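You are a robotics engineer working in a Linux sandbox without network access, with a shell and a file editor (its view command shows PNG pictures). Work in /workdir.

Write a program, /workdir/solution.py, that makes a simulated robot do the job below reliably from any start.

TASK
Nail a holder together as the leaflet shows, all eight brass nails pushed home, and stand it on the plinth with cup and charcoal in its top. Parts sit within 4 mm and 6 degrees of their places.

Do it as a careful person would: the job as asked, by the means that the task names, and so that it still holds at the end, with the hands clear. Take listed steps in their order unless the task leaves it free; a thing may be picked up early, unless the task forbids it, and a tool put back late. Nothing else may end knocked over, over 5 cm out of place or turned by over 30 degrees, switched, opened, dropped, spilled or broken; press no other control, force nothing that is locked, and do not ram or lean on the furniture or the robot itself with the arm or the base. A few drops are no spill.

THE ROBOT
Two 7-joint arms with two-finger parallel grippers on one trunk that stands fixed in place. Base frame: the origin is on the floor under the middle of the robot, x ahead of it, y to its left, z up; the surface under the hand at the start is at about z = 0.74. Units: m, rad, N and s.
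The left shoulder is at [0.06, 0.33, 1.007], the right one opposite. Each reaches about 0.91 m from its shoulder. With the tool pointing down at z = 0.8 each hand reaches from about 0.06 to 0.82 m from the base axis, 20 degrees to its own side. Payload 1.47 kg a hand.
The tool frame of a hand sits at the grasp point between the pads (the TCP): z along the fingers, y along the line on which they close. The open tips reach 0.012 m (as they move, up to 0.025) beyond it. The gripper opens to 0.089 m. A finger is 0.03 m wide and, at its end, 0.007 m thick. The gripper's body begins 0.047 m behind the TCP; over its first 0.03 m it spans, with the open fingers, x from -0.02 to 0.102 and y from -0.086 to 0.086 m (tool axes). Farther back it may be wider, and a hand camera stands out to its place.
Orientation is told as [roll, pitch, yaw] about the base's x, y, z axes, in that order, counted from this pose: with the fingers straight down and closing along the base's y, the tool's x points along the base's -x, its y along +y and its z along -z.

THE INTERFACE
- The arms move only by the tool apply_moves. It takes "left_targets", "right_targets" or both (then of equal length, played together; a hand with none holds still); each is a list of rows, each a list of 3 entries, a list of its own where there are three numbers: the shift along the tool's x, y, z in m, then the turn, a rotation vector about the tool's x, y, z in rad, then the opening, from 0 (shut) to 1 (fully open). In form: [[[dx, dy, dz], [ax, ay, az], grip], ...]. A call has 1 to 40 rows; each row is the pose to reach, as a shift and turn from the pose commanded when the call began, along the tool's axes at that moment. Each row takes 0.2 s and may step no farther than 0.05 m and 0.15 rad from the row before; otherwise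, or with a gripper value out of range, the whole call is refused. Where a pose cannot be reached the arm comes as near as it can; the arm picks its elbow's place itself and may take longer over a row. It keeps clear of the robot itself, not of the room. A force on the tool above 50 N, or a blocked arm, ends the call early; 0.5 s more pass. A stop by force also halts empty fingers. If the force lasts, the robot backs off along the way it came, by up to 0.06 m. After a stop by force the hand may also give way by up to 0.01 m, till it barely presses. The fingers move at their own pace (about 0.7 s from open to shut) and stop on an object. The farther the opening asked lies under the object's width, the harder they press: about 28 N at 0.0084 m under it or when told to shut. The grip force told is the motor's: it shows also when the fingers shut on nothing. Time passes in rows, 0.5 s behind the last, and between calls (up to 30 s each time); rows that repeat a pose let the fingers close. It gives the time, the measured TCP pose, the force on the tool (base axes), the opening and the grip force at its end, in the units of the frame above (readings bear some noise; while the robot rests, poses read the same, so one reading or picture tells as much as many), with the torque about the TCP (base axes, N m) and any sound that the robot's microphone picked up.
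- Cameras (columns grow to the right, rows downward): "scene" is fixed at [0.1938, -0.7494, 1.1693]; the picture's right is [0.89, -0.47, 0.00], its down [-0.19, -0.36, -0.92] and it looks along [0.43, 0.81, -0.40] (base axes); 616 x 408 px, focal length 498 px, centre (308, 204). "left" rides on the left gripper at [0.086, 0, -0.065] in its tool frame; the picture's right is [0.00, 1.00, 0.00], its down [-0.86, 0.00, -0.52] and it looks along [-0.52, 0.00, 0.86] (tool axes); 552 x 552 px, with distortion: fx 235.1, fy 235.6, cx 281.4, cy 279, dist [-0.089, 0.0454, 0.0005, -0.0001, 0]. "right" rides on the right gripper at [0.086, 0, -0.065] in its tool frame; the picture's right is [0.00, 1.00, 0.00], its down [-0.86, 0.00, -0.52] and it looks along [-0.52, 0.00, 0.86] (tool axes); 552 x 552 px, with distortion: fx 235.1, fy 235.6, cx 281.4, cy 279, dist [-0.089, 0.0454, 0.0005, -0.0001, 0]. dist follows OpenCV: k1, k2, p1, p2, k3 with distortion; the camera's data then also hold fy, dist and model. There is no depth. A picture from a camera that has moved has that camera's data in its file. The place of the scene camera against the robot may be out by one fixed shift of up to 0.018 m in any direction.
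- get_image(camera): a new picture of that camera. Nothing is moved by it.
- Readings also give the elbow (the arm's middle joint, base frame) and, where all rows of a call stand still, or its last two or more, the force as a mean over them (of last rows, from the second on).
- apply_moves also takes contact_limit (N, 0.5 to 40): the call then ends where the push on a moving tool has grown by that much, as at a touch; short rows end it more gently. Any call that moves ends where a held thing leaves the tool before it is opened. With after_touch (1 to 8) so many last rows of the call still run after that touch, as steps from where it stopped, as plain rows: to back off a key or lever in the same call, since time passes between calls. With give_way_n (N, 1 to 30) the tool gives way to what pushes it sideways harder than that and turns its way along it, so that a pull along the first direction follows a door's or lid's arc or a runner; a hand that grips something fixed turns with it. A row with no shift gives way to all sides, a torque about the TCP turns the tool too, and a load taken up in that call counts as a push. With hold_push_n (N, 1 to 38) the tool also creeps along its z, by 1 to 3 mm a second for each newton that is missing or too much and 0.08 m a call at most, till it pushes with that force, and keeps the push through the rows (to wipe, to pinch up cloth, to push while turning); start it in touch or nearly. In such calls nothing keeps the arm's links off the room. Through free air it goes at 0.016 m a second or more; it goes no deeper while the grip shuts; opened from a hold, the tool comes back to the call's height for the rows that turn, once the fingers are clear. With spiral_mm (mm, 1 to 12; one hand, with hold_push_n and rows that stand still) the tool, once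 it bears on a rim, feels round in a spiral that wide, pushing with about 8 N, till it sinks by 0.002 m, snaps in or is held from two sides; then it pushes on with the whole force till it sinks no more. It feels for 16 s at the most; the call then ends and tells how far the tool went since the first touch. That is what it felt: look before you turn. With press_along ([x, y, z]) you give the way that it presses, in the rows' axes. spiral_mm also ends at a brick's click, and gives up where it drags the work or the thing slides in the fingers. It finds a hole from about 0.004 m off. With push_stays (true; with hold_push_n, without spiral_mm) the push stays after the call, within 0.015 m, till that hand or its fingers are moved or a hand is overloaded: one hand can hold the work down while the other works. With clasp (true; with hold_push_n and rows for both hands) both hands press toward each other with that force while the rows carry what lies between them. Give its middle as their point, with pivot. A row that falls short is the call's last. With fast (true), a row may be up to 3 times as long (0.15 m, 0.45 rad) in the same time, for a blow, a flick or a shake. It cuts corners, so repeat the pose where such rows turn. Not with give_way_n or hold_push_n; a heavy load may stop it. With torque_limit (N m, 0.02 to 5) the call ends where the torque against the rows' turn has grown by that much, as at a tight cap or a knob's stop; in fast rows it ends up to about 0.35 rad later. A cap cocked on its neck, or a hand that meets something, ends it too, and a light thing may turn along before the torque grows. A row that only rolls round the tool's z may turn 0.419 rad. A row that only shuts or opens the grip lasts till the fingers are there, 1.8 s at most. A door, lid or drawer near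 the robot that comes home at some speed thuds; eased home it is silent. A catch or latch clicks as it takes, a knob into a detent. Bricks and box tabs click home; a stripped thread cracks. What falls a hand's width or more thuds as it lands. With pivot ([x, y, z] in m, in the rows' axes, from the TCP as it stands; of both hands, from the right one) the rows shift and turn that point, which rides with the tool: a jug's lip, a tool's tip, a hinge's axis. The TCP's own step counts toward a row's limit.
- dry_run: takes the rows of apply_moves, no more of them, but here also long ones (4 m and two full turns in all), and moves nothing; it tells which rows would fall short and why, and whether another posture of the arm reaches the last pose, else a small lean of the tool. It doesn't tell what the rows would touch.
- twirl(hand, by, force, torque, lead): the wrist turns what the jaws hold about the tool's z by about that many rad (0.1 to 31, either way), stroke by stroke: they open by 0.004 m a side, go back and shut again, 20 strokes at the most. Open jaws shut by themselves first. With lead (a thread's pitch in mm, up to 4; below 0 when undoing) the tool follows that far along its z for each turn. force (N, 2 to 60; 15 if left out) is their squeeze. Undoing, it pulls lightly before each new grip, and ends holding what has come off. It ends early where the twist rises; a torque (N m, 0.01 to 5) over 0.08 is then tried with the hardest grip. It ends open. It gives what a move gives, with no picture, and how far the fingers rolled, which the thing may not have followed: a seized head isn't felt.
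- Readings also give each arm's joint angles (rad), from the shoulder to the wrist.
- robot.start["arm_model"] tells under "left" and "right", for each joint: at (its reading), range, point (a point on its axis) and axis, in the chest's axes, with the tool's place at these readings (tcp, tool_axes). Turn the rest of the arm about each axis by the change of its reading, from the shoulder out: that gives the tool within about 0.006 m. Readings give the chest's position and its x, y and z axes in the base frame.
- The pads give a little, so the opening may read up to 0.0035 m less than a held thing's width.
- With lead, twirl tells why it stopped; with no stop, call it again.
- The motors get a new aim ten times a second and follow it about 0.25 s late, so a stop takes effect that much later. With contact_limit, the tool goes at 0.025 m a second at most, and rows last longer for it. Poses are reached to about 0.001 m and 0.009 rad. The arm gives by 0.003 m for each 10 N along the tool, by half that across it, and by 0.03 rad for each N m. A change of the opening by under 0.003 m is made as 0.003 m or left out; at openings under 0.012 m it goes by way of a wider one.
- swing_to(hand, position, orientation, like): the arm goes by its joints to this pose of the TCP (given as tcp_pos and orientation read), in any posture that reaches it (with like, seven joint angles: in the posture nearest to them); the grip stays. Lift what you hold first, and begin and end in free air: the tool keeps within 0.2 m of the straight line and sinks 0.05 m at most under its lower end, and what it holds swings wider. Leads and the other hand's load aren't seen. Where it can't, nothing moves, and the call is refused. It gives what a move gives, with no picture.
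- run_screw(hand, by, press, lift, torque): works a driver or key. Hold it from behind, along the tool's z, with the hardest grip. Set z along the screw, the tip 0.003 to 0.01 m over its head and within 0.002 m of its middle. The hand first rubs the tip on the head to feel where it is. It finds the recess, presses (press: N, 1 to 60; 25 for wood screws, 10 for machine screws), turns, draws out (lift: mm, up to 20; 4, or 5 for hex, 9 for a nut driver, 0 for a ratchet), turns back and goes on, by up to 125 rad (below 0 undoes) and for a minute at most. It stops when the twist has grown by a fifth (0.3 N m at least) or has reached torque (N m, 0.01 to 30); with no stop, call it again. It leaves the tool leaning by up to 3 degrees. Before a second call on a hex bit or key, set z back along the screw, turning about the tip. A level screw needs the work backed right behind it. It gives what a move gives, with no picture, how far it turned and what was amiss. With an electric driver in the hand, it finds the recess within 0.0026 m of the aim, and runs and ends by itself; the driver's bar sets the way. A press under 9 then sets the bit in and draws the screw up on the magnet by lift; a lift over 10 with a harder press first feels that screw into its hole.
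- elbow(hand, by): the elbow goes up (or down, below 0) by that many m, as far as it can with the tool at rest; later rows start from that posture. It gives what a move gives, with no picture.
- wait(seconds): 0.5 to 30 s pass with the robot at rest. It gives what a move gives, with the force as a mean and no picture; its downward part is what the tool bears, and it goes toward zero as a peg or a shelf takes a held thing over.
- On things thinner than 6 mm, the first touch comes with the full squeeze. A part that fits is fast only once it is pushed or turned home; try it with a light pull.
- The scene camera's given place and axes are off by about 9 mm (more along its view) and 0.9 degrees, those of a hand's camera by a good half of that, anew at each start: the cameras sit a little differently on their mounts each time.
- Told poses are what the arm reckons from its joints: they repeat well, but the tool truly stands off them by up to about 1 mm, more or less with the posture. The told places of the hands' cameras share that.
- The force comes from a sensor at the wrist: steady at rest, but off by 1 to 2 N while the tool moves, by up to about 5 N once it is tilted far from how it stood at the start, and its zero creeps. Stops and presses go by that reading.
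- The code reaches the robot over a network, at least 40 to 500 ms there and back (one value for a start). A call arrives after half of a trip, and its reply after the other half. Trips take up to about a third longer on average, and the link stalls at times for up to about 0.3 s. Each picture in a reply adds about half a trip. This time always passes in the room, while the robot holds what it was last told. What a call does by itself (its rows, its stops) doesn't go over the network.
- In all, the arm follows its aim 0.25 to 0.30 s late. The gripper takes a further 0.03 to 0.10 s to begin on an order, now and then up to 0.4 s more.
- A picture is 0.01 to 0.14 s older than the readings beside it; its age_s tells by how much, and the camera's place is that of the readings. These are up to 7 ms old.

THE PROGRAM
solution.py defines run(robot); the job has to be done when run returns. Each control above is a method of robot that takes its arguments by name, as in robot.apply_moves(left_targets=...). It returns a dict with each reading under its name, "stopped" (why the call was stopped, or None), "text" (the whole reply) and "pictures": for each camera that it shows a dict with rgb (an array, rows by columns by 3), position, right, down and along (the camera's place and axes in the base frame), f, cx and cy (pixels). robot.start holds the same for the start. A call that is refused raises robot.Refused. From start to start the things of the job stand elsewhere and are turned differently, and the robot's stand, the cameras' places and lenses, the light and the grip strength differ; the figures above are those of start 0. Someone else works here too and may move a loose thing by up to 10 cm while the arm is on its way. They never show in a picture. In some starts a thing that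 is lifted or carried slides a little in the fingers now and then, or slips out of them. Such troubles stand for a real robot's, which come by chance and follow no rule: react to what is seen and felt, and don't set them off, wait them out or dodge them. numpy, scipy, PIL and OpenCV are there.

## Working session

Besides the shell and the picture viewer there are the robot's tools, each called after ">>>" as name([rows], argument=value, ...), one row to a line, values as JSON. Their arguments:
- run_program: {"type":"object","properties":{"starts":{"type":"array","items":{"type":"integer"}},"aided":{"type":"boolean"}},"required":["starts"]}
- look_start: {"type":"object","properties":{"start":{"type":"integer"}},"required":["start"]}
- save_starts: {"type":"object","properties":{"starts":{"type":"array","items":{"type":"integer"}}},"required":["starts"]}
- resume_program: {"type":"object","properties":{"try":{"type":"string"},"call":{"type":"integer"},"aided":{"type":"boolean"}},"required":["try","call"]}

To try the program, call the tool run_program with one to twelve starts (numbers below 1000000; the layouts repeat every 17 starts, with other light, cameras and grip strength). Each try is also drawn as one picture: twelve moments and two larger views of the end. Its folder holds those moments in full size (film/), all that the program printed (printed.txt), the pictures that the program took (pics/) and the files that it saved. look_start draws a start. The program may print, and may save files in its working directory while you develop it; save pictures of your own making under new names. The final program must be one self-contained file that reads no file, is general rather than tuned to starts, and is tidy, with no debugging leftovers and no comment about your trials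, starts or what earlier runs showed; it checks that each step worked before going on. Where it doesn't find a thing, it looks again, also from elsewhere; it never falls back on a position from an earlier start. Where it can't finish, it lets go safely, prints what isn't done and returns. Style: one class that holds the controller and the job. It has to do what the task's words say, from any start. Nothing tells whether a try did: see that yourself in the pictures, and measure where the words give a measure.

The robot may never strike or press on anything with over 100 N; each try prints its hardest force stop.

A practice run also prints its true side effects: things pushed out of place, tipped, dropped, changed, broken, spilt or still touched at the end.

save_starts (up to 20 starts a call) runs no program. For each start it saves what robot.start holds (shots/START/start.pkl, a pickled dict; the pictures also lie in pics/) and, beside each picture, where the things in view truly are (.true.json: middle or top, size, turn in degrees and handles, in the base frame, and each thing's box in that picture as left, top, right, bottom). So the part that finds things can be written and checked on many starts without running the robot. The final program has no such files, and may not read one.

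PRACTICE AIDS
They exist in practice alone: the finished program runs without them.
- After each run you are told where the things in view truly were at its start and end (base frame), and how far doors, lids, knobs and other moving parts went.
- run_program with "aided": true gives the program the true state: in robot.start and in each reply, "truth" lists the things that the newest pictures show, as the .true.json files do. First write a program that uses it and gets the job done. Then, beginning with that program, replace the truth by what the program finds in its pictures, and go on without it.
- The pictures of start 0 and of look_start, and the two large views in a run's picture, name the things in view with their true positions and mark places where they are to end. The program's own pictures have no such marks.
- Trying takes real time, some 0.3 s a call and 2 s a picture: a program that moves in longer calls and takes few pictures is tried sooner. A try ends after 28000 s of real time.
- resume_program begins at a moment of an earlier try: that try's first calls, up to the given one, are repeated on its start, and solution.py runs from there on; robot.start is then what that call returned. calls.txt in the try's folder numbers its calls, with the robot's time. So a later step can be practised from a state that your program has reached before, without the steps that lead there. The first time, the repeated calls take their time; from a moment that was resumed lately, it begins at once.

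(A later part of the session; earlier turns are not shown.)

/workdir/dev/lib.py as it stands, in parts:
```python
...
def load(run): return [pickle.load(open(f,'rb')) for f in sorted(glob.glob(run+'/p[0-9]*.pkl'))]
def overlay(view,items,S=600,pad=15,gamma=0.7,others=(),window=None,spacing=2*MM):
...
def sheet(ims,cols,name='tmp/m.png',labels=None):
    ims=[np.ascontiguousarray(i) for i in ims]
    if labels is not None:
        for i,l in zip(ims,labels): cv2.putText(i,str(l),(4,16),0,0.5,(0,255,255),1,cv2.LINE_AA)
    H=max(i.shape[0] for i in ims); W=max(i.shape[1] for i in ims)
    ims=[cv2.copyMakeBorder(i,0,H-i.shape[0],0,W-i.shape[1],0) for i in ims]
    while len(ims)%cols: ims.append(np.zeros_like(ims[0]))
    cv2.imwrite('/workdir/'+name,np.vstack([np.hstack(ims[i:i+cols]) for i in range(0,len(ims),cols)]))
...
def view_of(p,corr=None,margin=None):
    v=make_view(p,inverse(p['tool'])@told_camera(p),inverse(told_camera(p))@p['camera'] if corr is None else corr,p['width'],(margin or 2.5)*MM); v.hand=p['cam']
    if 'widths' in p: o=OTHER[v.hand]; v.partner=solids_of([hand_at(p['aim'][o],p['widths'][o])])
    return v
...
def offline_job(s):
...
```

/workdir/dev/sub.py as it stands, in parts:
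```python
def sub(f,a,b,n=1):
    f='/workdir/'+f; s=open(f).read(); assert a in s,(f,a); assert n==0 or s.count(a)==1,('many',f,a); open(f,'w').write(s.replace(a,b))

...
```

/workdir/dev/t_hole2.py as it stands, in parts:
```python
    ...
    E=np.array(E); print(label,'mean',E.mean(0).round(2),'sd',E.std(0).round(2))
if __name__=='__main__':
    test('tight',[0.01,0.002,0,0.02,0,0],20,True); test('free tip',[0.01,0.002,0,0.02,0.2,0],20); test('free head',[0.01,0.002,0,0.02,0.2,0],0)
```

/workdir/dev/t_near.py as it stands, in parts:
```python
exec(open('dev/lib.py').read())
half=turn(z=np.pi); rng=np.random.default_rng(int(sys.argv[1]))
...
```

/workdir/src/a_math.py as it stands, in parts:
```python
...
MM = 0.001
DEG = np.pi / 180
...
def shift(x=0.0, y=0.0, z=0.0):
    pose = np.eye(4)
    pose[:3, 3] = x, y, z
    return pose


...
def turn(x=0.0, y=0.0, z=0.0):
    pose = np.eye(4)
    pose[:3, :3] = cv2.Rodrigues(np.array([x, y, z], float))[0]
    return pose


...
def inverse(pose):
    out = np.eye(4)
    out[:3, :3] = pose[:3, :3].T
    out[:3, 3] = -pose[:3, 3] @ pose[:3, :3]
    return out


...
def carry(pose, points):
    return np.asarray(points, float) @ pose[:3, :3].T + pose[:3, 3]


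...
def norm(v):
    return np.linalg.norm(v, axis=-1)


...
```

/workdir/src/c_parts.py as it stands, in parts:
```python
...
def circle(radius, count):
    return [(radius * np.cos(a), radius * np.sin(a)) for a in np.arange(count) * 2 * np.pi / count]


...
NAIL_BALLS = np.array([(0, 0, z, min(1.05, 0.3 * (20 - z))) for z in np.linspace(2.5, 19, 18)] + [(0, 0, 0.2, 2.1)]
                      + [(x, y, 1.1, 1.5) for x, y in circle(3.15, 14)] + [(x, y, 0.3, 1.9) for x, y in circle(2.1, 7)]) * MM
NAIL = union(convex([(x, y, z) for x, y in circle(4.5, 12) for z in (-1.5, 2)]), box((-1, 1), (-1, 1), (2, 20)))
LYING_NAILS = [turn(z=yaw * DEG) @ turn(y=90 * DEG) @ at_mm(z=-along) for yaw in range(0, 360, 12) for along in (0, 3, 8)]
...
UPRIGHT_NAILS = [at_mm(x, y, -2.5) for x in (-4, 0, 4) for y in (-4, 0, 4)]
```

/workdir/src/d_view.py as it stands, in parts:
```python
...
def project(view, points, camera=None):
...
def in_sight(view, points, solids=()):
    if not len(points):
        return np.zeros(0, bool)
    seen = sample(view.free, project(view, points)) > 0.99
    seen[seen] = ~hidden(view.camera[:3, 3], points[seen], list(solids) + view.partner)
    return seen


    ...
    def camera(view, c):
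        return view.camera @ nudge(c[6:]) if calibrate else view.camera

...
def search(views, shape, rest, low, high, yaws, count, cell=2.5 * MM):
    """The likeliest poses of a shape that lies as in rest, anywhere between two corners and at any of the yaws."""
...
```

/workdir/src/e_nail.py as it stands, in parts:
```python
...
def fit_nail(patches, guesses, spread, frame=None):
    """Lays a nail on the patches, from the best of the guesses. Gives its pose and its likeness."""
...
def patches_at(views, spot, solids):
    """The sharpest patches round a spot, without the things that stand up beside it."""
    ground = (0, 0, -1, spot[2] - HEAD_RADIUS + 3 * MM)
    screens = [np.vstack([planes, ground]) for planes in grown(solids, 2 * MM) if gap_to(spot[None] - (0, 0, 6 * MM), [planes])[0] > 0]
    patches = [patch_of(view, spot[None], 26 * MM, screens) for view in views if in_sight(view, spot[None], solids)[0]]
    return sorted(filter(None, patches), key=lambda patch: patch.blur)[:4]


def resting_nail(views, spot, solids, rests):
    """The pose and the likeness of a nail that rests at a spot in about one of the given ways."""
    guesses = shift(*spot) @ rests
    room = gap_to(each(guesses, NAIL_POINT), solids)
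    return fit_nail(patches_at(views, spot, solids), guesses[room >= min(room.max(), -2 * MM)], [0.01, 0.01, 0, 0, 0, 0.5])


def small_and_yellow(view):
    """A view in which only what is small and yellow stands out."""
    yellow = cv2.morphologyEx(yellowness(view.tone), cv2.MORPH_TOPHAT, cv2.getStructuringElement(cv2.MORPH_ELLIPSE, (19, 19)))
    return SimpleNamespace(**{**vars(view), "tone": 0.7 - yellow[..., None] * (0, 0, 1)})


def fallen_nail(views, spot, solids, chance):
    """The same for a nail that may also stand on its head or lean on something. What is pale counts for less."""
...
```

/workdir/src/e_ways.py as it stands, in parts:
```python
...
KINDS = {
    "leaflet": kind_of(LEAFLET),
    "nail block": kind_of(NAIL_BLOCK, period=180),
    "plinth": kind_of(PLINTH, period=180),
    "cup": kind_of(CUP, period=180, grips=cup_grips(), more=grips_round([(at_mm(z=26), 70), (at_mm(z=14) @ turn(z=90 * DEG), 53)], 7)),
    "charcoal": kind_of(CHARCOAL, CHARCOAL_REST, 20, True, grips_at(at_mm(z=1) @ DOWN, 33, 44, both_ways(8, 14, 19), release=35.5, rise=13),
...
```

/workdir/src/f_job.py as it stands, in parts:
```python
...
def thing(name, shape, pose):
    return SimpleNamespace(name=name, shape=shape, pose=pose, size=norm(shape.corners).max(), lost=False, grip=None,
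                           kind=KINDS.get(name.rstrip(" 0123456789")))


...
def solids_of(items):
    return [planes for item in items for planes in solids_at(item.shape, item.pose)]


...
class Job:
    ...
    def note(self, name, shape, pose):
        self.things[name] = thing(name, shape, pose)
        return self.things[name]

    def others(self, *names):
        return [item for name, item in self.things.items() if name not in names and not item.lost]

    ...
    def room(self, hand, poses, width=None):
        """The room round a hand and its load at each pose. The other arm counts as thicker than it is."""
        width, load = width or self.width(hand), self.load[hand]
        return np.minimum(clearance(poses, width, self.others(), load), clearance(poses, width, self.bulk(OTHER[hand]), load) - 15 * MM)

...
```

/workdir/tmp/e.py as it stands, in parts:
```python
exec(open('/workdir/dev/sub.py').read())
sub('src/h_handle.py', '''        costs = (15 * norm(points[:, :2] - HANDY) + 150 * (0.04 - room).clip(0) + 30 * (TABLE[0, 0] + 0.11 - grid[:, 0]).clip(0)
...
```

View /workdir/tmp/m.png

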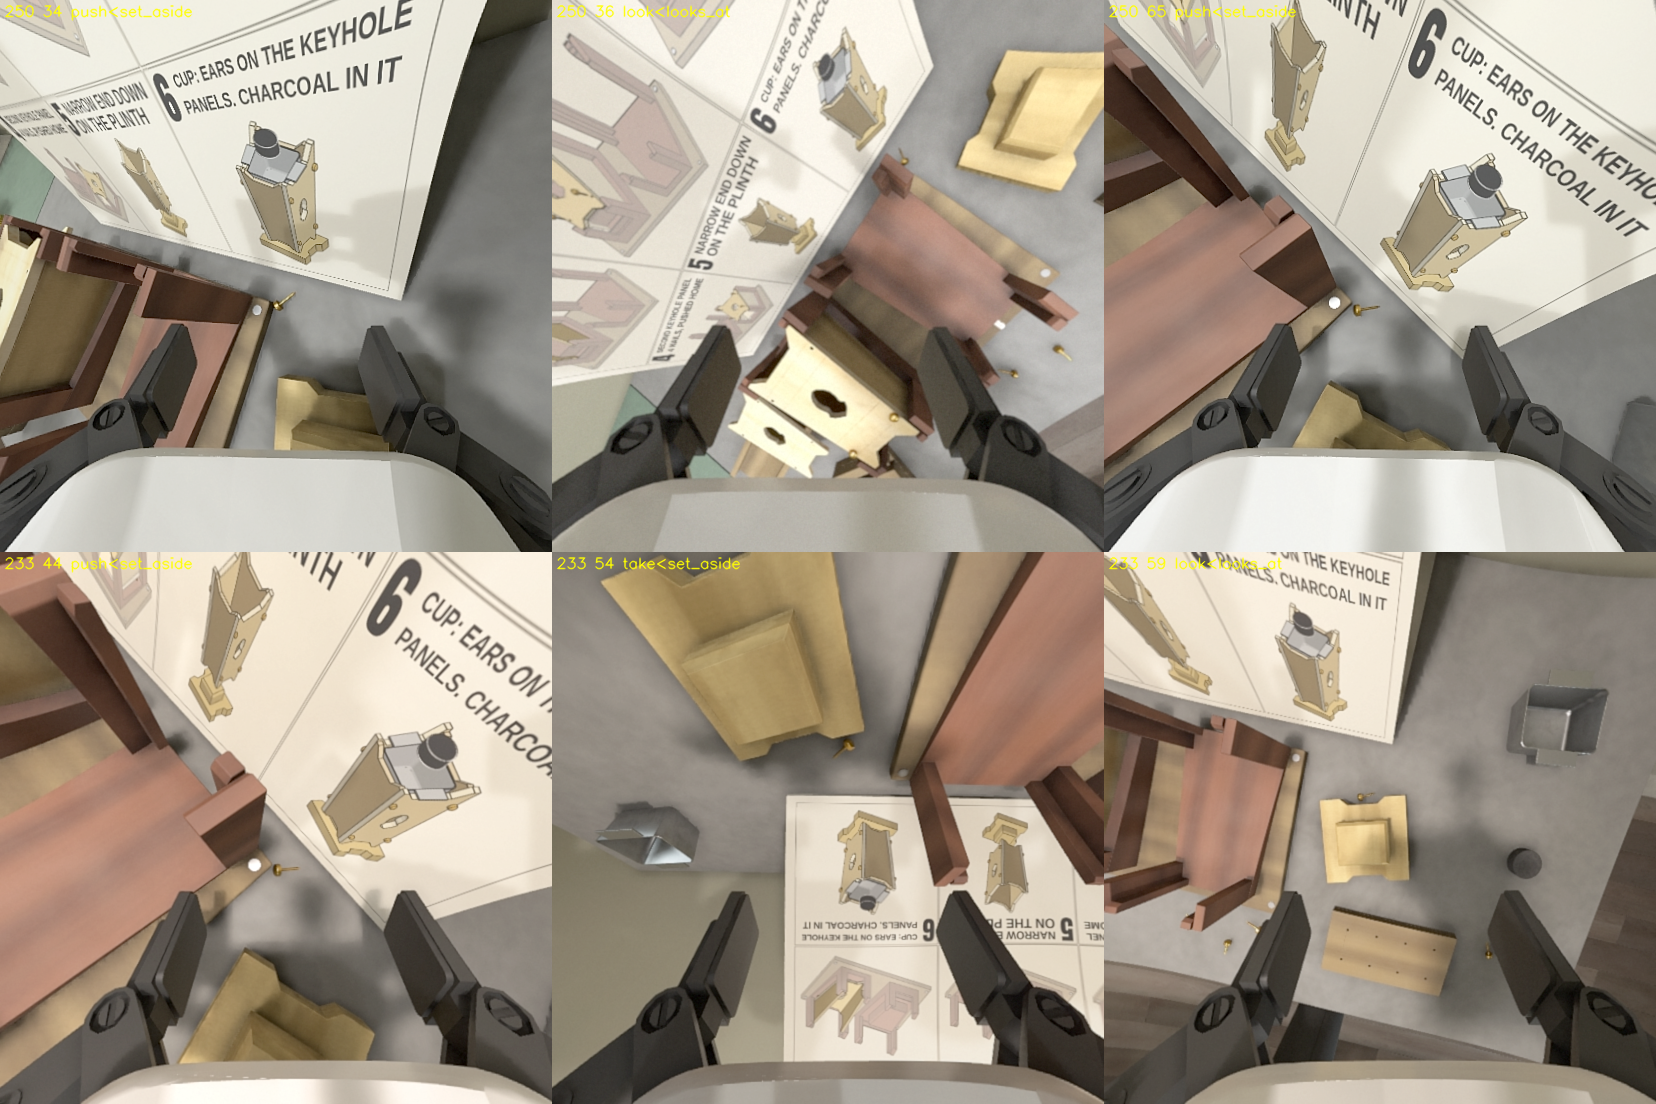

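```bash
cd /workdir && cat src/e_nail.py; dev/L 038_start233 284 293 190 | cut -c1-190
```

```text
# Nails in pictures.

def yellowness(tone):
    return (tone[..., 1] - tone[..., 2]) / (tone[..., 1] + 0.3)


def surface(grid, solids):
    """The points of a grid, let down onto the table or onto the solids."""
    points = at_height(grid, TABLE_TOP)
    for planes in solids:
        roofs = planes[planes[:, 2] > 0.01]
        tops = np.dstack([grid, ((-grid @ roofs[:, :2].T - roofs[:, 3]) / roofs[:, 2]).min(-1)])
        higher = (gap_to(tops, [planes]) < 0.1 * MM) & (tops[..., 2] > points[..., 2])
        points[higher] = tops[higher]
    return points


def brass_spots(views, solids, low, high):
    """Places where the pictures agree on something small and yellow, the plainest first."""
    points = surface(ground_grid(low, high, 1.5 * MM), [planes for planes in solids if planes[:, 2].max() > 0.99]) + (0, 0, HEAD_RADIUS)
    maps, spots = [], []
    for view in views:
        yellow = cv2.morphologyEx(cv2.GaussianBlur(yellowness(view.tone), (0, 0), 0.8), cv2.MORPH_TOPHAT, np.ones((17, 17)))
        maps.append(cv2.dilate(yellow, np.ones((3, 3))))
        plan = cv2.GaussianBlur(sample(yellow * view.free, project(view, points)), (0, 0), 1.5)
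        peaks = points[(plan > 0.05) & (plan == cv2.dilate(plan, np.ones((13, 13)))) & (norm(points - view.camera[:3, 3]) < 0.45)]
        spots.append(peaks[in_sight(view, peaks, solids)])
    spots = np.vstack(spots)
    if not len(spots):
        return []
    weights = np.array([in_sight(view, spots, solids) / (1 + (norm(spots - view.camera[:3, 3]) / 0.35) ** 6) for view in views])
    values = np.array([sample(yellow, project(view, spots)) for view, yellow in zip(views, maps)])
    plain = ((weights * np.sqrt(values)).sum(0) / (weights.sum(0) + 0.1)) ** 2
    found = []
    for i in np.argsort(-plain):
        if plain[i] > 0.03 and all(norm(spots[i] - spot) > 12 * MM for _, spot in found):
            found.append((plain[i], spots[i]))
    return found


def brass_at(view, point):
    """Whether a view is much yellower at a point than round it."""
    yellow = yellowness(view.tone)
    inner, outer = (np.median(sample(yellow, project(view, point + offsets))) for offsets in (AROUND / 8, AROUND))
    return inner > outer + 0.05


def patch_of(view, points, radius, solids=()):
    """The rays and colours of the pixels that look at the space round some points, past the hands and the solids."""
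    eye, centre = view.camera[:3, 3], points.mean(0)
    distance = norm(centre - eye)
    if unit(centre - eye) @ view.camera[:3, 2] < 0.55:
        return None
    half = int(2 * (radius + norm(points - centre).max()) / distance * view.focal[0]) + 2
    pixels = (ground_grid((-half, -half), (half, half), 1) + project(view, centre).round()).reshape(-1, 2).astype(int)
    pixels = pixels[((pixels >= 0) & (pixels < view.free.shape[::-1])).all(1)]
    if len(pixels) < 100:
        return None
    rays = rays_of(view, pixels)
    depths = rays @ (points - eye).T
    misses = dot(points - eye, points - eye) - depths ** 2
    ends = eye + rays * np.take_along_axis(depths, misses.argmin(1)[:, None], 1)
    keep = misses.min(1) < radius ** 2
    keep[keep] = ~(hidden(eye, ends[keep], view.partner + solids_at(hand_shape(view.width), view.tool))
                   | hidden(eye, (ends + radius * rays)[keep], solids))
    if keep.sum() < 100:
        return None
    colours = view.tone[pixels[keep, 1], pixels[keep, 0]]
    return SimpleNamespace(eye=eye, rays=rays[keep], blur=0.4 * distance / view.focal[0], yellow=yellowness(colours),
                           colours=orth(colours - colours.mean(0), 1e-4))


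def nail_cover(patch, pose, blur):
    """How much of each pixel a nail covers, scaled to mean 0 and length 1."""
    balls = carry(pose, NAIL_BALLS[:, :3]) - patch.eye
    outside = (np.sqrt(np.maximum(dot(balls, balls) - (patch.rays @ balls.T) ** 2, 0)) - NAIL_BALLS[:, 3]).min(1)
    cover = -np.tanh(outside / (2 * np.hypot(patch.blur, blur)))
    return unit(cover - cover.mean())


def likeness(patches, pose, blur=0.0):
    """How well a nail at the pose goes with pixels that are yellow and of a colour of their own, up to 1."""
    def match(patch):
        cover = nail_cover(patch, pose, blur)
        return np.sqrt(max(cover @ unit(patch.yellow - patch.yellow.mean()), 0) * norm(cover @ patch.colours))

    return np.average([match(patch) for patch in patches], weights=[len(patch.rays) for patch in patches])


def fit_nail(patches, guesses, spread, frame=None):
    """Lays a nail on the patches, from the best of the guesses. Gives its pose and its likeness."""
    patches = [patch for patch in patches if patch]
    if not patches:
        return guesses[0], 0.0
    pose, change = max(guesses, key=lambda guess: likeness(patches, guess, 0.6 * MM)), np.zeros(6)

    def misfit(c):
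        covers = [nail_cover(p, nudged(pose, c, frame), blur) for p in patches]
        return np.concatenate([(cover - p.colours @ (cover @ p.colours)) * len(cover) ** 0.5 for p, cover in zip(patches, covers)])

    for blur in np.array([1, 1, 0.6, 0.6, 0.3, 0.3, 0, 0, 0, 0]) * MM:
        change = solve(misfit, 0.1, np.maximum(spread, 1e-7), 10, change)
    pose = nudged(pose, change, frame)
    return pose, likeness(patches, pose)


def patches_at(views, spot, solids):
    """The sharpest patches round a spot, without the things that stand up beside it."""
    ground = (0, 0, -1, spot[2] - HEAD_RADIUS + 3 * MM)
    screens = [np.vstack([planes, ground]) for planes in grown(solids, 2 * MM) if gap_to(spot[None] - (0, 0, 6 * MM), [planes])[0] > 0]
    patches = [patch_of(view, spot[None], 26 * MM, screens) for view in views if in_sight(view, spot[None], solids)[0]]
    return sorted(filter(None, patches), key=lambda patch: patch.blur)[:4]


def resting_nail(views, spot, solids, rests):
    """The pose and the likeness of a nail that rests at a spot in about one of the given ways."""
    guesses = shift(*spot) @ rests
    room = gap_to(each(guesses, NAIL_POINT), solids)
    return fit_nail(patches_at(views, spot, solids), guesses[room >= min(room.max(), -2 * MM)], [0.01, 0.01, 0, 0, 0, 0.5])


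def small_and_yellow(view):
    """A view in which only what is small and yellow stands out."""
    yellow = cv2.morphologyEx(yellowness(view.tone), cv2.MORPH_TOPHAT, cv2.getStructuringElement(cv2.MORPH_ELLIPSE, (19, 19)))
    return SimpleNamespace(**{**vars(view), "tone": 0.7 - yellow[..., None] * (0, 0, 1)})


def fallen_nail(views, spot, solids, chance):
    """The same for a nail that may also stand on its head or lean on something. What is pale counts for less."""
    def any_way(position, count):
        return [placed(turn_between([0, 0, 1], direction), position) for direction in unit(chance.normal(size=(count, 3)))]

    views, free = [small_and_yellow(view) for view in views], [0.01] * 3 + [0.7] * 3
    patches = patches_at(views, spot + (0, 0, 6 * MM), solids)
    fits = [resting_nail(views, spot, solids, rests) for rests in (LYING_NAILS, UPRIGHT_NAILS)]
    starts = [[pose] for pose, _ in fits] + [[any_way(position, 1)[0] for position in chance.normal(spot, 5 * MM, (400, 3))]]
    first, _ = max((fit_nail(patches, guesses, free) for guesses in starts), key=lambda fit: fit[1])
    for guesses in ([first], any_way(first[:3, 3], 400)):
        pose, like = fit_nail(patches, guesses, free)
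        shank = carry(pose, np.linspace(0.4 * NAIL_POINT, NAIL_POINT, 5))
        lowest = min(gap_to(shank, solids).min(), shank[:, 2].min() - TABLE_TOP)
        fits.append((pose, (like - 0.07) * (abs(lowest) < 5 * MM)))
    pose, like = max(fits, key=lambda fit: fit[1])
    yellow = max([patch.yellow[np.argsort(nail_cover(patch, pose, 0))[-60:]].mean() for patch in patches], default=0)
    return pose, like * min(yellow / 0.2, 1)


def hole_in(view, mouth):
    """Where a view shows a hole on the surface of a mouth's pose, and how dark it is."""
    grid = at_height(ground_grid((-8 * MM, -8 * MM), (8 * MM, 8 * MM), 0.1 * MM), 0)
    light = sample(view.tone, project(view, carry(mouth, grid)))[..., :2].mean(-1)
    dark = cv2.morphologyEx(light, cv2.MORPH_BLACKHAT, cv2.getStructuringElement(cv2.MORPH_ELLIPSE, (47, 47)))
    dark = np.where(norm(grid) < 2.5 * MM, cv2.GaussianBlur(dark, (0, 0), 7), 0)
    return carry(mouth, grid.reshape(-1, 3)[dark.argmax()]), dark.max() / light.max()
#284 552s pic 53 l look<looks_at
#284 552s fallen nail 0.1704 [790.389 -17.0631 744.5] 0.9085 <[791.1 -15.5 744.5] [42 90 0]>
#284 552s pinch? 3.3025 <[791.7 -20.8 768.1] [0 -26.1 0.8]> [12.7718 0.1876 28.5344] [np.float64(3.7)]
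#284 552s pinch? 9.7641 <[798.9 -21.6 768.1] [-0 -29.7 50.9]> [14.4213 0.3595 27.6753] [np.float64(12.3)]
#284 552s pinch? 38.2683 <[794.5 -22.7 769] [-8.5 10.1 135]> [-12.0955 0.065 16.0111] []
#284 552s pinch? 3.1415 <[791.5 -20.4 768.1] [-0 26.2 178.7]> [-12.7518 -0.1733 28.5374] [np.float64(3.6)]
#284 552s pinch? 3.3285 <[790.5 -20.2 768.1] [0 29 -179.2]> [-13.0869 -0.1669 28.5554] [np.float64(3.7), np.float64(4.7)]
#284 552s pinch? 8.8179 <[798.4 -21.5 768.1] [0.1 27.9 -134]> [-14.0727 -0.3321 28.5071] [np.float64(11.3)]
#284 552s pinch? 49.6298 <[795 -15.2 768.1] [0.1 -27.3 -56.4]> [15.0674 -0.1203 27.9002] []
#284 552s pinch? 3.1468 <[791.6 -20.8 768.1] [-0 -25.9 -1.1]> [12.7667 0.1927 27.5869] [np.float64(3.6)]
#284 552s aside fallen nail 10 right 3.722 108
#285 584s move l <[739.3 -14.7 874.1] [16.9 -17.5 -70.1]> e [-0.3 0.1 -0.1] F [-0.3 0.2 0.1] w 88.8 0
#286 586s swing l <[419.5 170.2 960.4] [0.3 -0 -89.9]> e [-0.5 0.2 0.4] F [-0.4 0.2 0] w 88.8 0.1 q [0.5 -0.2 -0.1 2.3 -0 1.1 2]
#287 592s swing r <[791.9 -20.9 889.2] [-0.2 -26.2 0.9]> e [0.2 -0.1 -0.4] F [-0.1 -0.6 0.2] w 88.8 0.1 q [0.4 1 0 0.9 -0.3 0.8 -2.6]
#288 592s move r <[791.1 -20.8 875.3] [-0.2 -26.2 0.8]> e [-0.6 0 0.7] F [0.4 -0.1 -0.8] w 88.8 0
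#289 592s pic 54 r take<set_aside
#289 592s refit fallen nail 10 0.9213 <[792.6 -15.4 744.3] [-140.8 90 177.4]> by [1.4779 0.0864 -0.1937] [0.0009 0.0198 0.2256]
#290 594s move r <[791.5 -20.5 874.8] [-0.2 -26.2 0.8]> e [-0.2 0.3 0.2] F [0 -0.9 -0.1] w 28.8 0
#291 600s move r <[792.1 -20.2 769.4] [-0.2 -26.1 0.8]> e [0.4 0.6 3.3] F [-0.2 -0.9 0.6] w 28.8 0 stopped in row 13 (right hand): CONTACT
#292 602s move r <[791.9 -20.4 768.9] [-0.2 -26.1 0.8]> e [0.2 0.4 -0.5] F [0.3 -0.7 0.1] w 0 22.9
#293 603s move r <[792 -20.4 769.5] [-0.2 -26.1 0.8]> e [0.3 0.4 0.1] F [0.1 -0.9 0.5] w 28.8 0.1
#293 603s TROUBLE the right hand missed the fallen nail 10 
#293 603s === STATE 293 trouble
```

```bash
cd /workdir && dev/L 038_start250 356 368 170 | grep -v "pinch?" | tail -19; dev/L 038_start250 398 410 170 | grep -v "pinch?" | tail -22 | grep -v "swing\|move l"; echo; dev/L 038_start233 243 255 170 | grep -v "pinch?\|swing\|move l" | tail -19
```

```text
#357 712s push? 19.1889 <[-21.4 -24.1 26.7] [10.4 35.5 -133.9]> [18.1287 18.6052 0] -0.0048
#357 712s push? 21.8789 <[8.1 -24.5 25.3] [-1.2 44 -143.9]> [-5.9185 8.8088 0] 0.0004
#357 712s push? 12.9235 <[11.4 -14.9 25.9] [6.8 42.5 -138.6]> [-49.2819 2.1233 0] 0.0118
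#357 712s push? 10.9207 <[12.5 -11.7 25.4] [8.9 46.3 -129.7]> [-39.7613 -10.7459 0] 0.0127
#357 712s push? 14.2961 <[9.8 -12.7 25.6] [-35.7 35.8 175.4]> [-14.4444 -30.9289 0] 0.0126
#357 712s push? 16.8983 <[-21.2 -11.6 26.2] [6.3 39 -120.1]> [16.8956 -34.4719 0] -0.019
#357 712s push? 19.2293 <[-30.6 -16.5 26.7] [-18.7 36.5 -164.2]> [30.926 0.1849 0] -0.0097
#358 743s move r <[420.1 -169.8 959.9] [0 -0 -135.1]> e [0.1 0.2 -0.1] F [-0.7 -0.3 -0.6] w 88.6 0.1
#359 746s swing l <[420.1 170 959.8] [0 -0 135]> e [0.1 0 -0.2] F [0.3 -0.2 0.3] w 0 22.6 q [0.4 -0.2 -0 2.3 0 1.1 -0.4]
#360 748s swing r <[786.6 -29.4 813.7] [8.7 46.2 -130]> e [0.1 0.2 0.1] F [-1.1 -0.7 -0.2] w 88.6 0 q [0.1 1 0.4 1.4 0.1 -0 -0.7]
#361 750s move r <[805.6 -18.7 800.9] [8.8 46.2 -129.9]> e [-0 0.2 -0.6] F [-0.9 -0.4 -0.4] w 88.6 0.2
#362 750s pic 65 r push<set_aside
#362 750s refit fallen nail 9 0.8239 <[820.6 13.1 741.8] [-0.1 -0.1 -5.6]> by [-1.3321 -2.2299 -0.1954] [-0.0747 -0.0454 -3.3045]
#363 751s move r <[804.3 -20.8 801.7] [8.9 46.3 -129.9]> e [0 0.3 0.4] F [-0.9 -0.3 -0.4] w 0 20.8
#364 755s move r <[831 -0.7 767.7] [8.8 46.3 -129.9]> e [-2 -2.2 3.5] F [-1 -0.5 -0.1] w 0 20.3 stopped in row 10 (right hand): CONTACT
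#365 756s move r <[830.7 -0.7 768.6] [8.9 46.3 -129.9]> e [-0.3 0 -0.1] F [-0.8 -0.1 -0.4] w 0 21
#366 761s move r <[791.5 -11.7 768.8] [8.9 46.3 -129.9]> e [0.3 -0.3 0.1] F [-0.8 -0.4 -0.4] w 0 20.4
#367 766s move r <[733.8 -56.6 836.6] [8.9 46.3 -130]> e [0.1 -0 -0.3] F [-0.9 -0.4 -0.4] w 0 20.4
#368 768s swing r <[419.9 -170.7 959.8] [0.1 0.1 -135.1]> e [-0.1 -0.7 -0.2] F [-0.8 -0.4 -0.7] w 0 20.4 q [0.3 -0.2 0.1 2.3 0 1.1 -0.4]
#398 820s fallen nail 0.2196 [823.078 15.6387 744.5] 0.8114 <[825.3 15.9 744.5] [-121.2 90 0]>
#398 820s push? 25.7721 <[-15.8 -17.5 23.1] [-13.6 42.3 -164.5]> [19.0793 1.0291 0] -0.0113
#398 820s push? 24.9913 <[-21.6 -32.6 22.4] [-10.6 46.5 -154.3]> [25.6451 31.4895 0] -0.0038
#398 820s push? 37.6291 <[-0 -44 23.5] [-28.7 32.6 172.7]> [-1.9547 28.9115 0] -0.0006
#398 820s push? 27.9794 <[5.2 -17 23.3] [-17.8 40.7 -163.5]> [-41.1665 0.9107 0] 0.0101
#398 820s push? 11.5775 <[8.7 -4.8 22.2] [9.1 47.3 -126.4]> [-42.2478 -40.7516 0] 0.0111
#398 820s push? 10.4183 <[7.4 -6.1 22.1] [5.8 47.1 -135.4]> [-22.9101 -54.3898 0] 0.0138
#398 820s push? 25.4159 <[-16.5 -12.9 23.6] [-23.7 35.3 -158.3]> [14.0781 -43.3188 0] -0.0172
#398 820s push? 22.5238 <[-30.9 -12.7 22.9] [8.4 43 -132.1]> [38.4937 -1.4931 0] -0.0109
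#403 859s move r <[800.9 -14.8 803.5] [5.5 46.9 -135.5]> e [0.5 -0.4 -0.4] F [-0.8 -0.1 -0.5] w 88.9 0.1
#404 859s pic 75 r push<set_aside
#404 859s refit fallen nail 11 0.8176 <[824.1 15.1 744.2] [-139.2 89.9 -10.9]> by [-1.2868 -0.8566 -0.2914] [-0.0259 -0.1007 7.0892]
#405 861s move r <[799.4 -15.2 803.6] [5.5 47 -135.5]> e [0.3 0 -0] F [-0.9 -0.3 -0.8] w 0 22.7
#406 865s move r <[829.2 7.1 767.6] [5.5 47 -135.4]> e [-2.3 -1.8 4.3] F [-0.8 0.2 0] w 0 22.8 stopped in row 10 (right hand): CONTACT
#407 866s move r <[829.1 6.9 768.5] [5.5 47 -135.5]> e [-0.1 -0.2 -0.1] F [-1 -0.1 -0.7] w 0 22.7
#408 872s move r <[806.2 -47 768.5] [5.5 47 -135.5]> e [-0.1 0.3 -0.1] F [-1 -0.1 -0.8] w 0 23
#409 877s move r <[747.4 -90.9 836.8] [5.5 47 -135.5]> e [0 0.4 0.4] F [-1.1 -0.3 -0.8] w 0 23

#243 457s pic 43 l look<looks_at
#243 457s fallen nail 0.2041 [820.26 15.3912 744.5] 0.8867 <[821.2 15.4 744.5] [40.1 90 0]>
#243 457s push? 22.4777 <[-28.5 -30 23.5] [-15.5 39.2 -163.1]> [27.4658 17.223 0] -0.0068
#243 457s push? 21.1113 <[-14 -32.5 23.4] [-6.4 37.2 -153.6]> [6.5946 17.1737 0] 0
#243 457s push? 21.2355 <[2.2 -33.7 22.9] [-0.5 37.6 -142.6]> [-3.084 16.4739 0] 0.0001
#243 457s push? 25.3903 <[6.5 -31 23.2] [-14.5 41.8 -152]> [-11.5315 10.9606 0] 0.0114
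#243 457s push? 10.3672 <[11.1 -0.6 22.5] [10.5 46.2 -124.5]> [-35.0399 -33.8229 0] 0.01
#243 457s push? 10.4633 <[9.1 -0 23.3] [25.9 38.4 -107.6]> [-31.8305 -31.8307 0] 0.0118
#243 457s push? 15.9535 <[9.7 -1.6 22.3] [10.5 47.3 -128.1]> [0.0786 -48.2134 0] 0.0169
#243 457s push? 23.3928 <[-17.7 -15 23.6] [-20.6 37 -177.7]> [15.3635 -0.3286 0] -0.0087
#248 496s move r <[801.6 -11.6 804] [10.5 46.1 -124.7]> e [-0.3 0.2 -0.4] F [-0.1 -0.8 0.2] w 88.8 0
#249 496s pic 44 r push<set_aside
#249 496s refit fallen nail 9 0.9136 <[822.4 14.9 744.2] [-79.1 89.9 -116.4]> by [1.2127 -0.4136 -0.3255] [-0.09 0.0474 2.7315]
#250 498s move r <[802.9 -12.2 804.6] [10.5 46.2 -124.7]> e [-0.2 -0 0.5] F [0.1 -0.2 0.1] w 0 23
#251 502s move r <[831 12.8 768.3] [10.6 46.3 -124.6]> e [-2.5 -1.5 4.7] F [1.1 -0.1 1.7] w 0 22.7 stopped in row 10 (right hand): CONTACT
#252 503s move r <[831 12.8 768.3] [10.5 46.2 -124.6]> e [0 0 -1] F [0.5 -0.4 1.1] w 0 23.2
#253 509s move r <[795.7 -20.5 768.8] [10.5 46.2 -124.6]> e [-0.3 0.5 -0.5] F [0.2 -0.3 0.1] w 0 22.5
#254 513s move r <[741.2 -68.5 836.8] [10.5 46.1 -124.7]> e [0.5 0.7 -0.6] F [0.2 -0.7 -0.2] w 0 22.9
```

```bash
cd /workdir && cat > dev/t_orient.py <<'EOF'
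exec(open('dev/lib.py').read())
def job_at(p):
    self=offline_job(12); SH={n:t.shape for n,t in self.things.items()}; self.things={}
    for n,q in p['things'].items():
        k=KINDS.get(n.rstrip(' 0123456789')); self.note(n,k.shape if k else SH[n],q)
    return self
if __name__=='__main__':
  ims=[];lab=[]
  for r,call,spot in (('250',247,(820.779,13.6219,744.5)),('250',398,(823.078,15.6387,744.5)),('216',282,(550.635,71.4817,744.5))):
    n=max(int(l.split()[4]) for l in open('runs/038_start%s/log.txt'%r) if ' pic ' in l and int(l.split()[0][1:])<=call)
    P=[pickle.load(open('runs/038_start%s/p%03d.pkl'%(r,k),'rb')) for k in range(n-3,n+1)]; V=[view_of(p) for p in P]; self=job_at(P[-1]); spot=np.array(spot)*MM
    solids = solids_of([item for item in self.others("table") if item.shape is not NAIL])
    pose,like=fallen_nail(V,spot,solids,self.chance); print(r,call,like,pose[:3,3]/MM,pose[:3,2].round(2),[bool(in_sight(v,spot[None],solids)[0]) for v in V])
    S=[small_and_yellow(v) for v in V]
    for rests in (LYING_NAILS,UPRIGHT_NAILS):
        q,l=resting_nail(S,spot,solids,rests); print('   ',l,q[:3,3]/MM,q[:3,2].round(2))
    pa=patches_at(S,spot,solids)
    for v in V:
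        c=project(v,spot); h=50; k=3.5; im=overlay(v,[],350,window=(*c,h))
        for q in (project(v,carry(pose,NAIL_BALLS[:19,:3]))-c+h)*k: cv2.circle(im,(int(q[0]),int(q[1])),1,(255,255,0),-1)
        for a in pa:
            if norm(a.eye-v.camera[:3,3])<1e-6:
                m=np.zeros((350,350),np.uint8)
                for q in (project(v,a.eye+a.rays)-c+h)*k: cv2.circle(m,(int(q[0]),int(q[1])),3,1,-1)
                cv2.drawContours(im,cv2.findContours(m,cv2.RETR_LIST,cv2.CHAIN_APPROX_NONE)[0],-1,(0,0,255),1)
        ims.append(im)
  sheet(ims,4)
EOF
python3 dev/t_orient.py
```

```text
250 247 0.821780318956268 [821.90839932  15.36536119 742.00000001] [-0.  0.  1.] [True, True, False, True]
    0.8159754047157934 [821.74785417  14.05948231 744.49999998] [ 0.07  1.   -0.  ]
    0.821780318956268 [821.90839932  15.36536119 742.00000001] [-0.  0.  1.]
250 398 0.811413859413807 [825.34218414  15.93692945 744.5000001 ] [-0.52  0.86  0.  ] [True, True, True, True]
    0.811413859413807 [825.34218414  15.93692945 744.5000001 ] [-0.52  0.86  0.  ]
    0.7595291355277306 [824.77584311  16.73870289 742.0000001 ] [-0.  0.  1.]
216 282 0.8533243160111944 [551.45651443  71.25357217 742.00000032] [ 0. -0.  1.] [True, True, True, True]
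    0.7721337552702152 [552.4899578   72.37963265 744.50000007] [-0.78 -0.62  0.  ]
    0.8533243160111944 [551.45651443  71.25357217 742.00000032] [ 0. -0.  1.]
```

View /workdir/tmp/m.png

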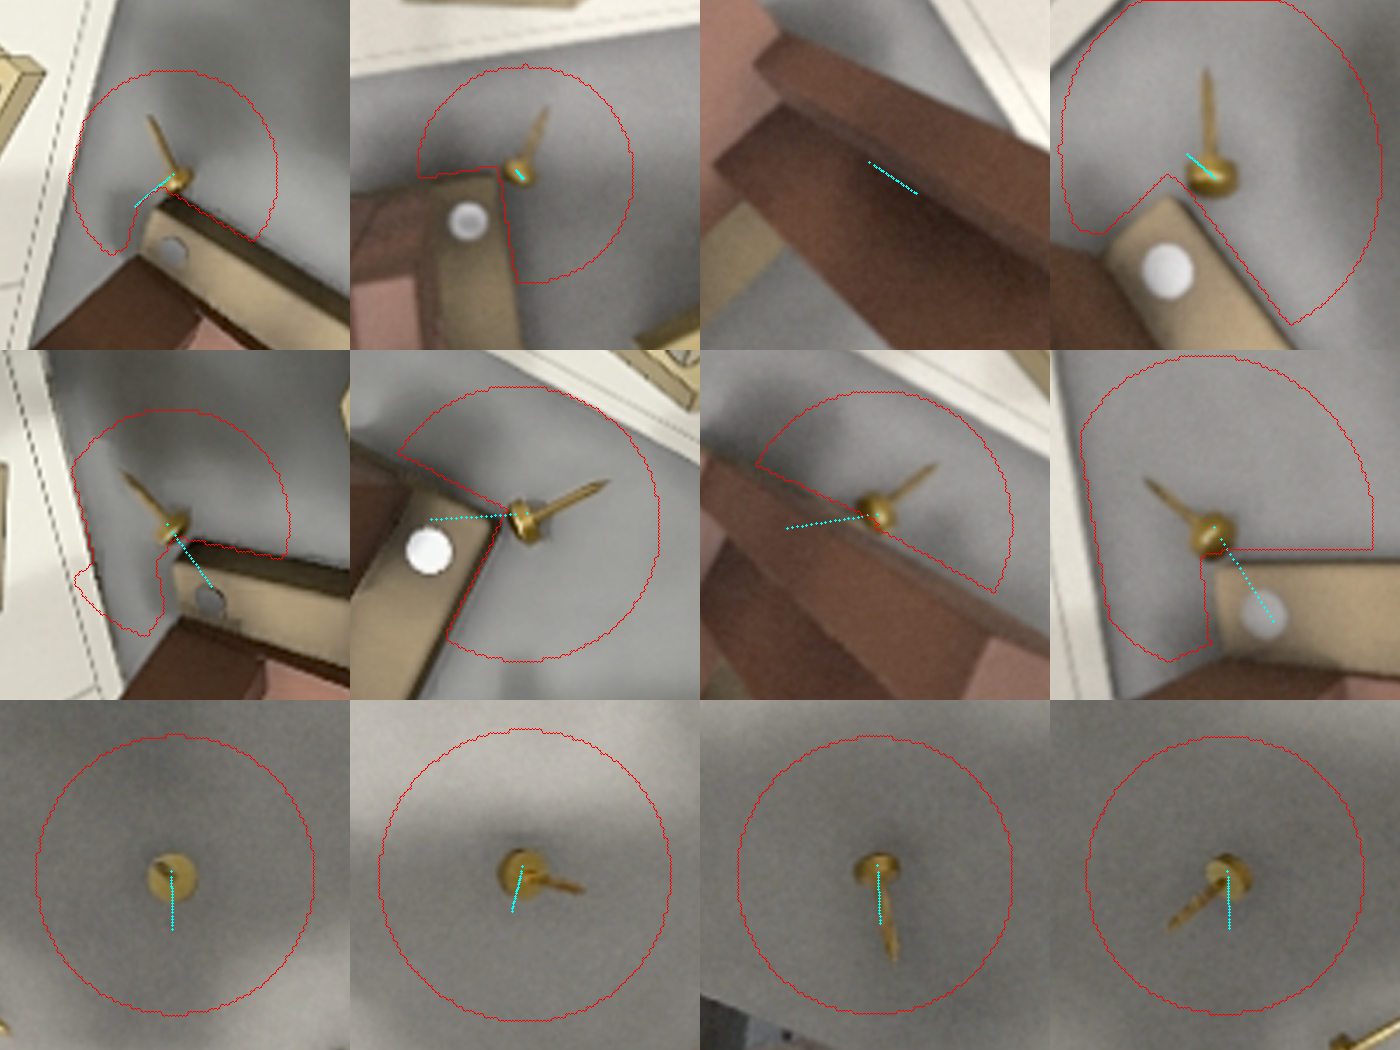

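```bash
cd /workdir && cp -r src tmp/src_038 && python3 - <<'EOF'
exec(open('/workdir/dev/sub.py').read())
sub('src/e_nail.py','''def patches_at(views''','''def fit_loose_nail(patches, guesses, spread):
    """The same for a nail that may point any way: once its head is found, the shank is swept round it."""
    pose, _ = fit_nail(patches, guesses, spread)
    head = shift(*carry(pose, (0, 0, 0.7 * MM)))
    sweep = [head @ turn(z=yaw * DEG) @ inverse(head) @ pose for yaw in range(-44, 316, 4)]
    return max((fit_nail(patches, sector, spread) for sector in np.array_split(sweep, 4)), key=lambda fit: fit[1])


def patches_at(views''')
sub('src/e_nail.py','''def resting_nail(views, spot, solids, rests):''','''def resting_nail(views, spot, solids, rests, tilt=0):''')
sub('src/e_nail.py','''    return fit_nail(patches_at(views, spot, solids), guesses[room >= min(room.max(), -2 * MM)], [0.01, 0.01, 0, 0, 0, 0.5])''','''    guesses = guesses[room >= min(room.max(), -2 * MM)]
    return fit_loose_nail(patches_at(views, spot, solids), guesses, [0.01, 0.01, 0, tilt, tilt, 0.5])''')
sub('src/e_nail.py','''    fits = [resting_nail(views, spot, solids, rests) for rests in (LYING_NAILS, UPRIGHT_NAILS)]''','''    fits = [resting_nail(views, spot, solids, LYING_NAILS), resting_nail(views, spot, solids, UPRIGHT_NAILS, 0.3)]''')
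EOF
grep -n "def nudged" -A8 src/a_math.py; grep -n "def solve" -A16 src/a_math.py; ls -d runs/03* | wc -l; grep -c "fallen nail [0-9.]* \[" runs/03*/log.txt 2>/dev/null | grep -v ":0" | tr '\n' ' ' | sed 's/runs\///g; s/\/log.txt//g'
```

```text
75
034_start108:1 034_start123:1 034_start130:2 034_start133:1 035_start138:5 035_start139:7 035_start140:1 035_start141:1 035_start144:3 035_start148:2 035_start149:1 035_start152:1 035_start157:1 036_start205:4 036_start206:4 036_start207:4 036_start209:2 036_start212:1 036_start214:12 038_start216:3 038_start228:1 038_start229:1 038_start233:80 038_start234:1 038_start235:2 038_start236:1 038_start237:2 038_start250:84 
```

```bash
cd /workdir && grep -n "def nudged" -A6 src/*.py; cat > dev/t_orient2.py <<'EOF'
__name__='x'; exec(open('dev/t_orient.py').read())
import re
ims=[];lab=[]; part=int(sys.argv[1]); out=[]
runs=[r for r in sorted(glob.glob('runs/03[568]_*')) if os.path.exists(r+'/log.txt') and glob.glob(r+'/p*.pkl')]
for r in runs[part::2]:
    n=0; cnt=0
    for l in open(r+'/log.txt'):
        if ' . pic ' in l: n=int(l.split()[4])
        m=re.search(r'fallen nail ([\d.]+) \[(.*?)\] ([\d.]+) <\[(.*?)\] \[(.*?)\]>',l)
        if not m: continue
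        cnt+=1
        if cnt>9: break
        spot=np.array(m[2].split(),float)*MM; old=float(m[3]); R=Rotation.from_euler('xyz',np.array(m[5].split(),float)*DEG).as_matrix()
        P=[pickle.load(open(r+'/p%03d.pkl'%k,'rb')) for k in range(n-3,n+1)]; V=[view_of(p) for p in P]; self=job_at(P[-1])
        solids = solids_of([item for item in self.others("table") if item.shape is not NAIL]); t=time.time()
        pose,like=fallen_nail(V,spot,solids,self.chance); ang=np.arccos(np.clip(R[:,2]@pose[:3,2],-1,1))/DEG
        out.append((old,like))
        if (max(old,like)>0.5 and ang>8) or abs(like-old)>0.04 and like>0.4:
            print(r[5:],l.split()[0],'%.2f>%.2f'%(old,like),'ang %.0f'%ang,(pose[:3,3]/MM).round(),pose[:3,2].round(2),'%.0fs'%(time.time()-t),flush=True)
            for v in [v for v in V if in_sight(v,spot[None],solids)[0]][:2]:
                c=project(v,spot); h=50; k=2.2; im=overlay(v,[],220,window=(*c,h))
                for q in (project(v,carry(pose,NAIL_BALLS[:19:2,:3]))-c+h)*k: cv2.circle(im,(int(q[0]),int(q[1])),1,(255,255,0),-1)
                ims.append(im); lab.append(r[-3:]+l.split()[0])
print(len(out),'real',np.round(sorted(b for a,b in out if a>0.6)[:6],2),'false',np.round(sorted(b for a,b in out if a<=0.6)[-6:],2))
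pickle.dump((ims,lab),open('tmp/or%d.pkl'%part,'wb'))
EOF
(timeout 570 python3 dev/t_orient2.py 0 > tmp/o0.txt 2>&1 &) ; timeout 570 python3 dev/t_orient2.py 1 > tmp/o1.txt 2>&1; while pgrep -f t_orient2.py >/dev/null && [ $SECONDS -lt 570 ] && ! grep -q real tmp/o0.txt; do sleep 3; done; cat tmp/o0.txt tmp/o1.txt
```

```text
src/d_view.py:98:def nudged(pose, change, frame=None):
src/d_view.py-99-    """A pose shifted along and turned about a frame's axes, or else the base axes at the pose's own origin."""
src/d_view.py-100-    frame = shift(*pose[:3, 3]) if frame is None else frame
src/d_view.py-101-    return frame @ nudge(change) @ inverse(frame) @ pose
src/d_view.py-102-
src/d_view.py-103-
src/d_view.py-104-def told_camera(picture):
036_start214 #520 0.57>0.48 ang 174 [534. -20. 837.] [ 0.03 -0.12  0.99] 29s
036_start214 #616 0.50>0.46 ang 6 [533. -20. 837.] [-0.1  -0.01  0.99] 33s
038_start216 #243 0.92>0.95 ang 64 [783. -11. 742.] [-0.24 -0.37  0.9 ] 19s
038_start216 #282 0.85>0.89 ang 21 [552.  72. 742.] [-0.23 -0.27  0.94] 34s
035_start144 #187 0.12>0.89 ang 104 [ 584. -158.  742.] [0.08 0.23 0.97] 27s
036_start205 #560 0.51>0.18 ang 112 [528.  58. 822.] [0.52 0.27 0.81] 21s
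```

```bash
cd /workdir && pkill -f t_orient2.py; export OMP_NUM_THREADS=1 OPENBLAS_NUM_THREADS=1; time python3 dev/t_orient.py; python3 - <<'EOF'
exec(open('/workdir/dev/sub.py').read())
sub('src/e_nail.py','''    sweep = [head @ turn(z=yaw * DEG) @ inverse(head) @ pose for yaw in range(-44, 316, 4)]
    return max((fit_nail(patches, sector, spread) for sector in np.array_split(sweep, 4)), key=lambda fit: fit[1])
''','''    return fit_nail(patches, [head @ turn(z=yaw * DEG) @ inverse(head) @ pose for yaw in range(0, 360, 4)], spread)
''')
EOF
time python3 dev/t_orient.py; grep -n "def solve" -A14 src/d_view.py
```

```text
250 247 0.8469869086228793 [820.97967457  15.90220026 744.49999996] [ 0.82 -0.57 -0.  ] [True, True, False, True]
    0.8469869086228793 [820.97967457  15.90220026 744.49999996] [ 0.82 -0.57 -0.  ]
    0.821840599311127 [821.89098744  15.39618946 742.00000002] [-0.  0.  1.]
250 398 0.8116989010432859 [825.33064227  15.96898349 744.50000019] [-0.53  0.85  0.  ] [True, True, True, True]
    0.8116989010432859 [825.33064227  15.96898349 744.50000019] [-0.53  0.85  0.  ]
    0.7600026366840401 [824.90120229  16.72926371 742.00000021] [-0.  0.  1.]
216 282 0.892671310887885 [551.61279911  71.80496028 742.00000077] [-0.23 -0.27  0.94] [True, True, True, True]
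    0.7723790391514199 [552.48062396  72.39067759 744.50000014] [-0.78 -0.63  0.  ]
    0.8534881099765866 [551.43244184  71.2541002  742.00000065] [ 0. -0.  1.]
250 247 0.8371847518711221 [822.16665639  15.244329   742.00000003] [-0.1   0.08  0.99] [True, True, False, True]
    0.8159406299129766 [821.75543273  14.06238083 744.49999995] [ 0.07  1.   -0.  ]
    0.8218344145843051 [821.89573658  15.4006558  742.00000002] [-0. -0.  1.]
250 398 0.8116989010432859 [825.33064227  15.96898349 744.50000019] [-0.53  0.85  0.  ] [True, True, True, True]
    0.8116989010432859 [825.33064227  15.96898349 744.50000019] [-0.53  0.85  0.  ]
    0.7600026366840401 [824.90120229  16.72926371 742.00000021] [-0.  0.  1.]
216 282 0.8926713107077446 [551.61279915  71.80496027 742.00000077] [-0.23 -0.27  0.94] [True, True, True, True]
    0.7723790391514199 [552.48062396  72.39067759 744.50000014] [-0.78 -0.63  0.  ]
    0.8534414590747075 [551.43865198  71.25375652 742.00000065] [ 0. -0.  1.]
82:def solve(misfit, weights, spread, tolerance, start):
83-    """Robust least squares for small changes that are expected within their spread."""
84-    change = start.copy()
85-    base = misfit(change)
86-    slopes = np.stack([(misfit(change + step) - base) / 1e-5 for step in 1e-5 * np.eye(len(change))], 1)
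87-    prior = np.diag(1 / np.square(spread))
88-    for _ in range(6):
89-        trust = weights / (1 + ((base + slopes @ (change - start)) / tolerance) ** 2) ** 2
90-        change = start - np.linalg.solve(slopes.T @ (slopes * trust[:, None]) + prior, slopes.T @ (base * trust) + prior @ start)
91-    return change
92-
93-
94-def nudge(change):
95-    return shift(*change[:3]) @ turn(*change[3:6])
96-
real	0m30.407s
user	0m30.249s
sys	0m0.132s

real	0m22.702s
user	0m22.565s
sys	0m0.116s
```

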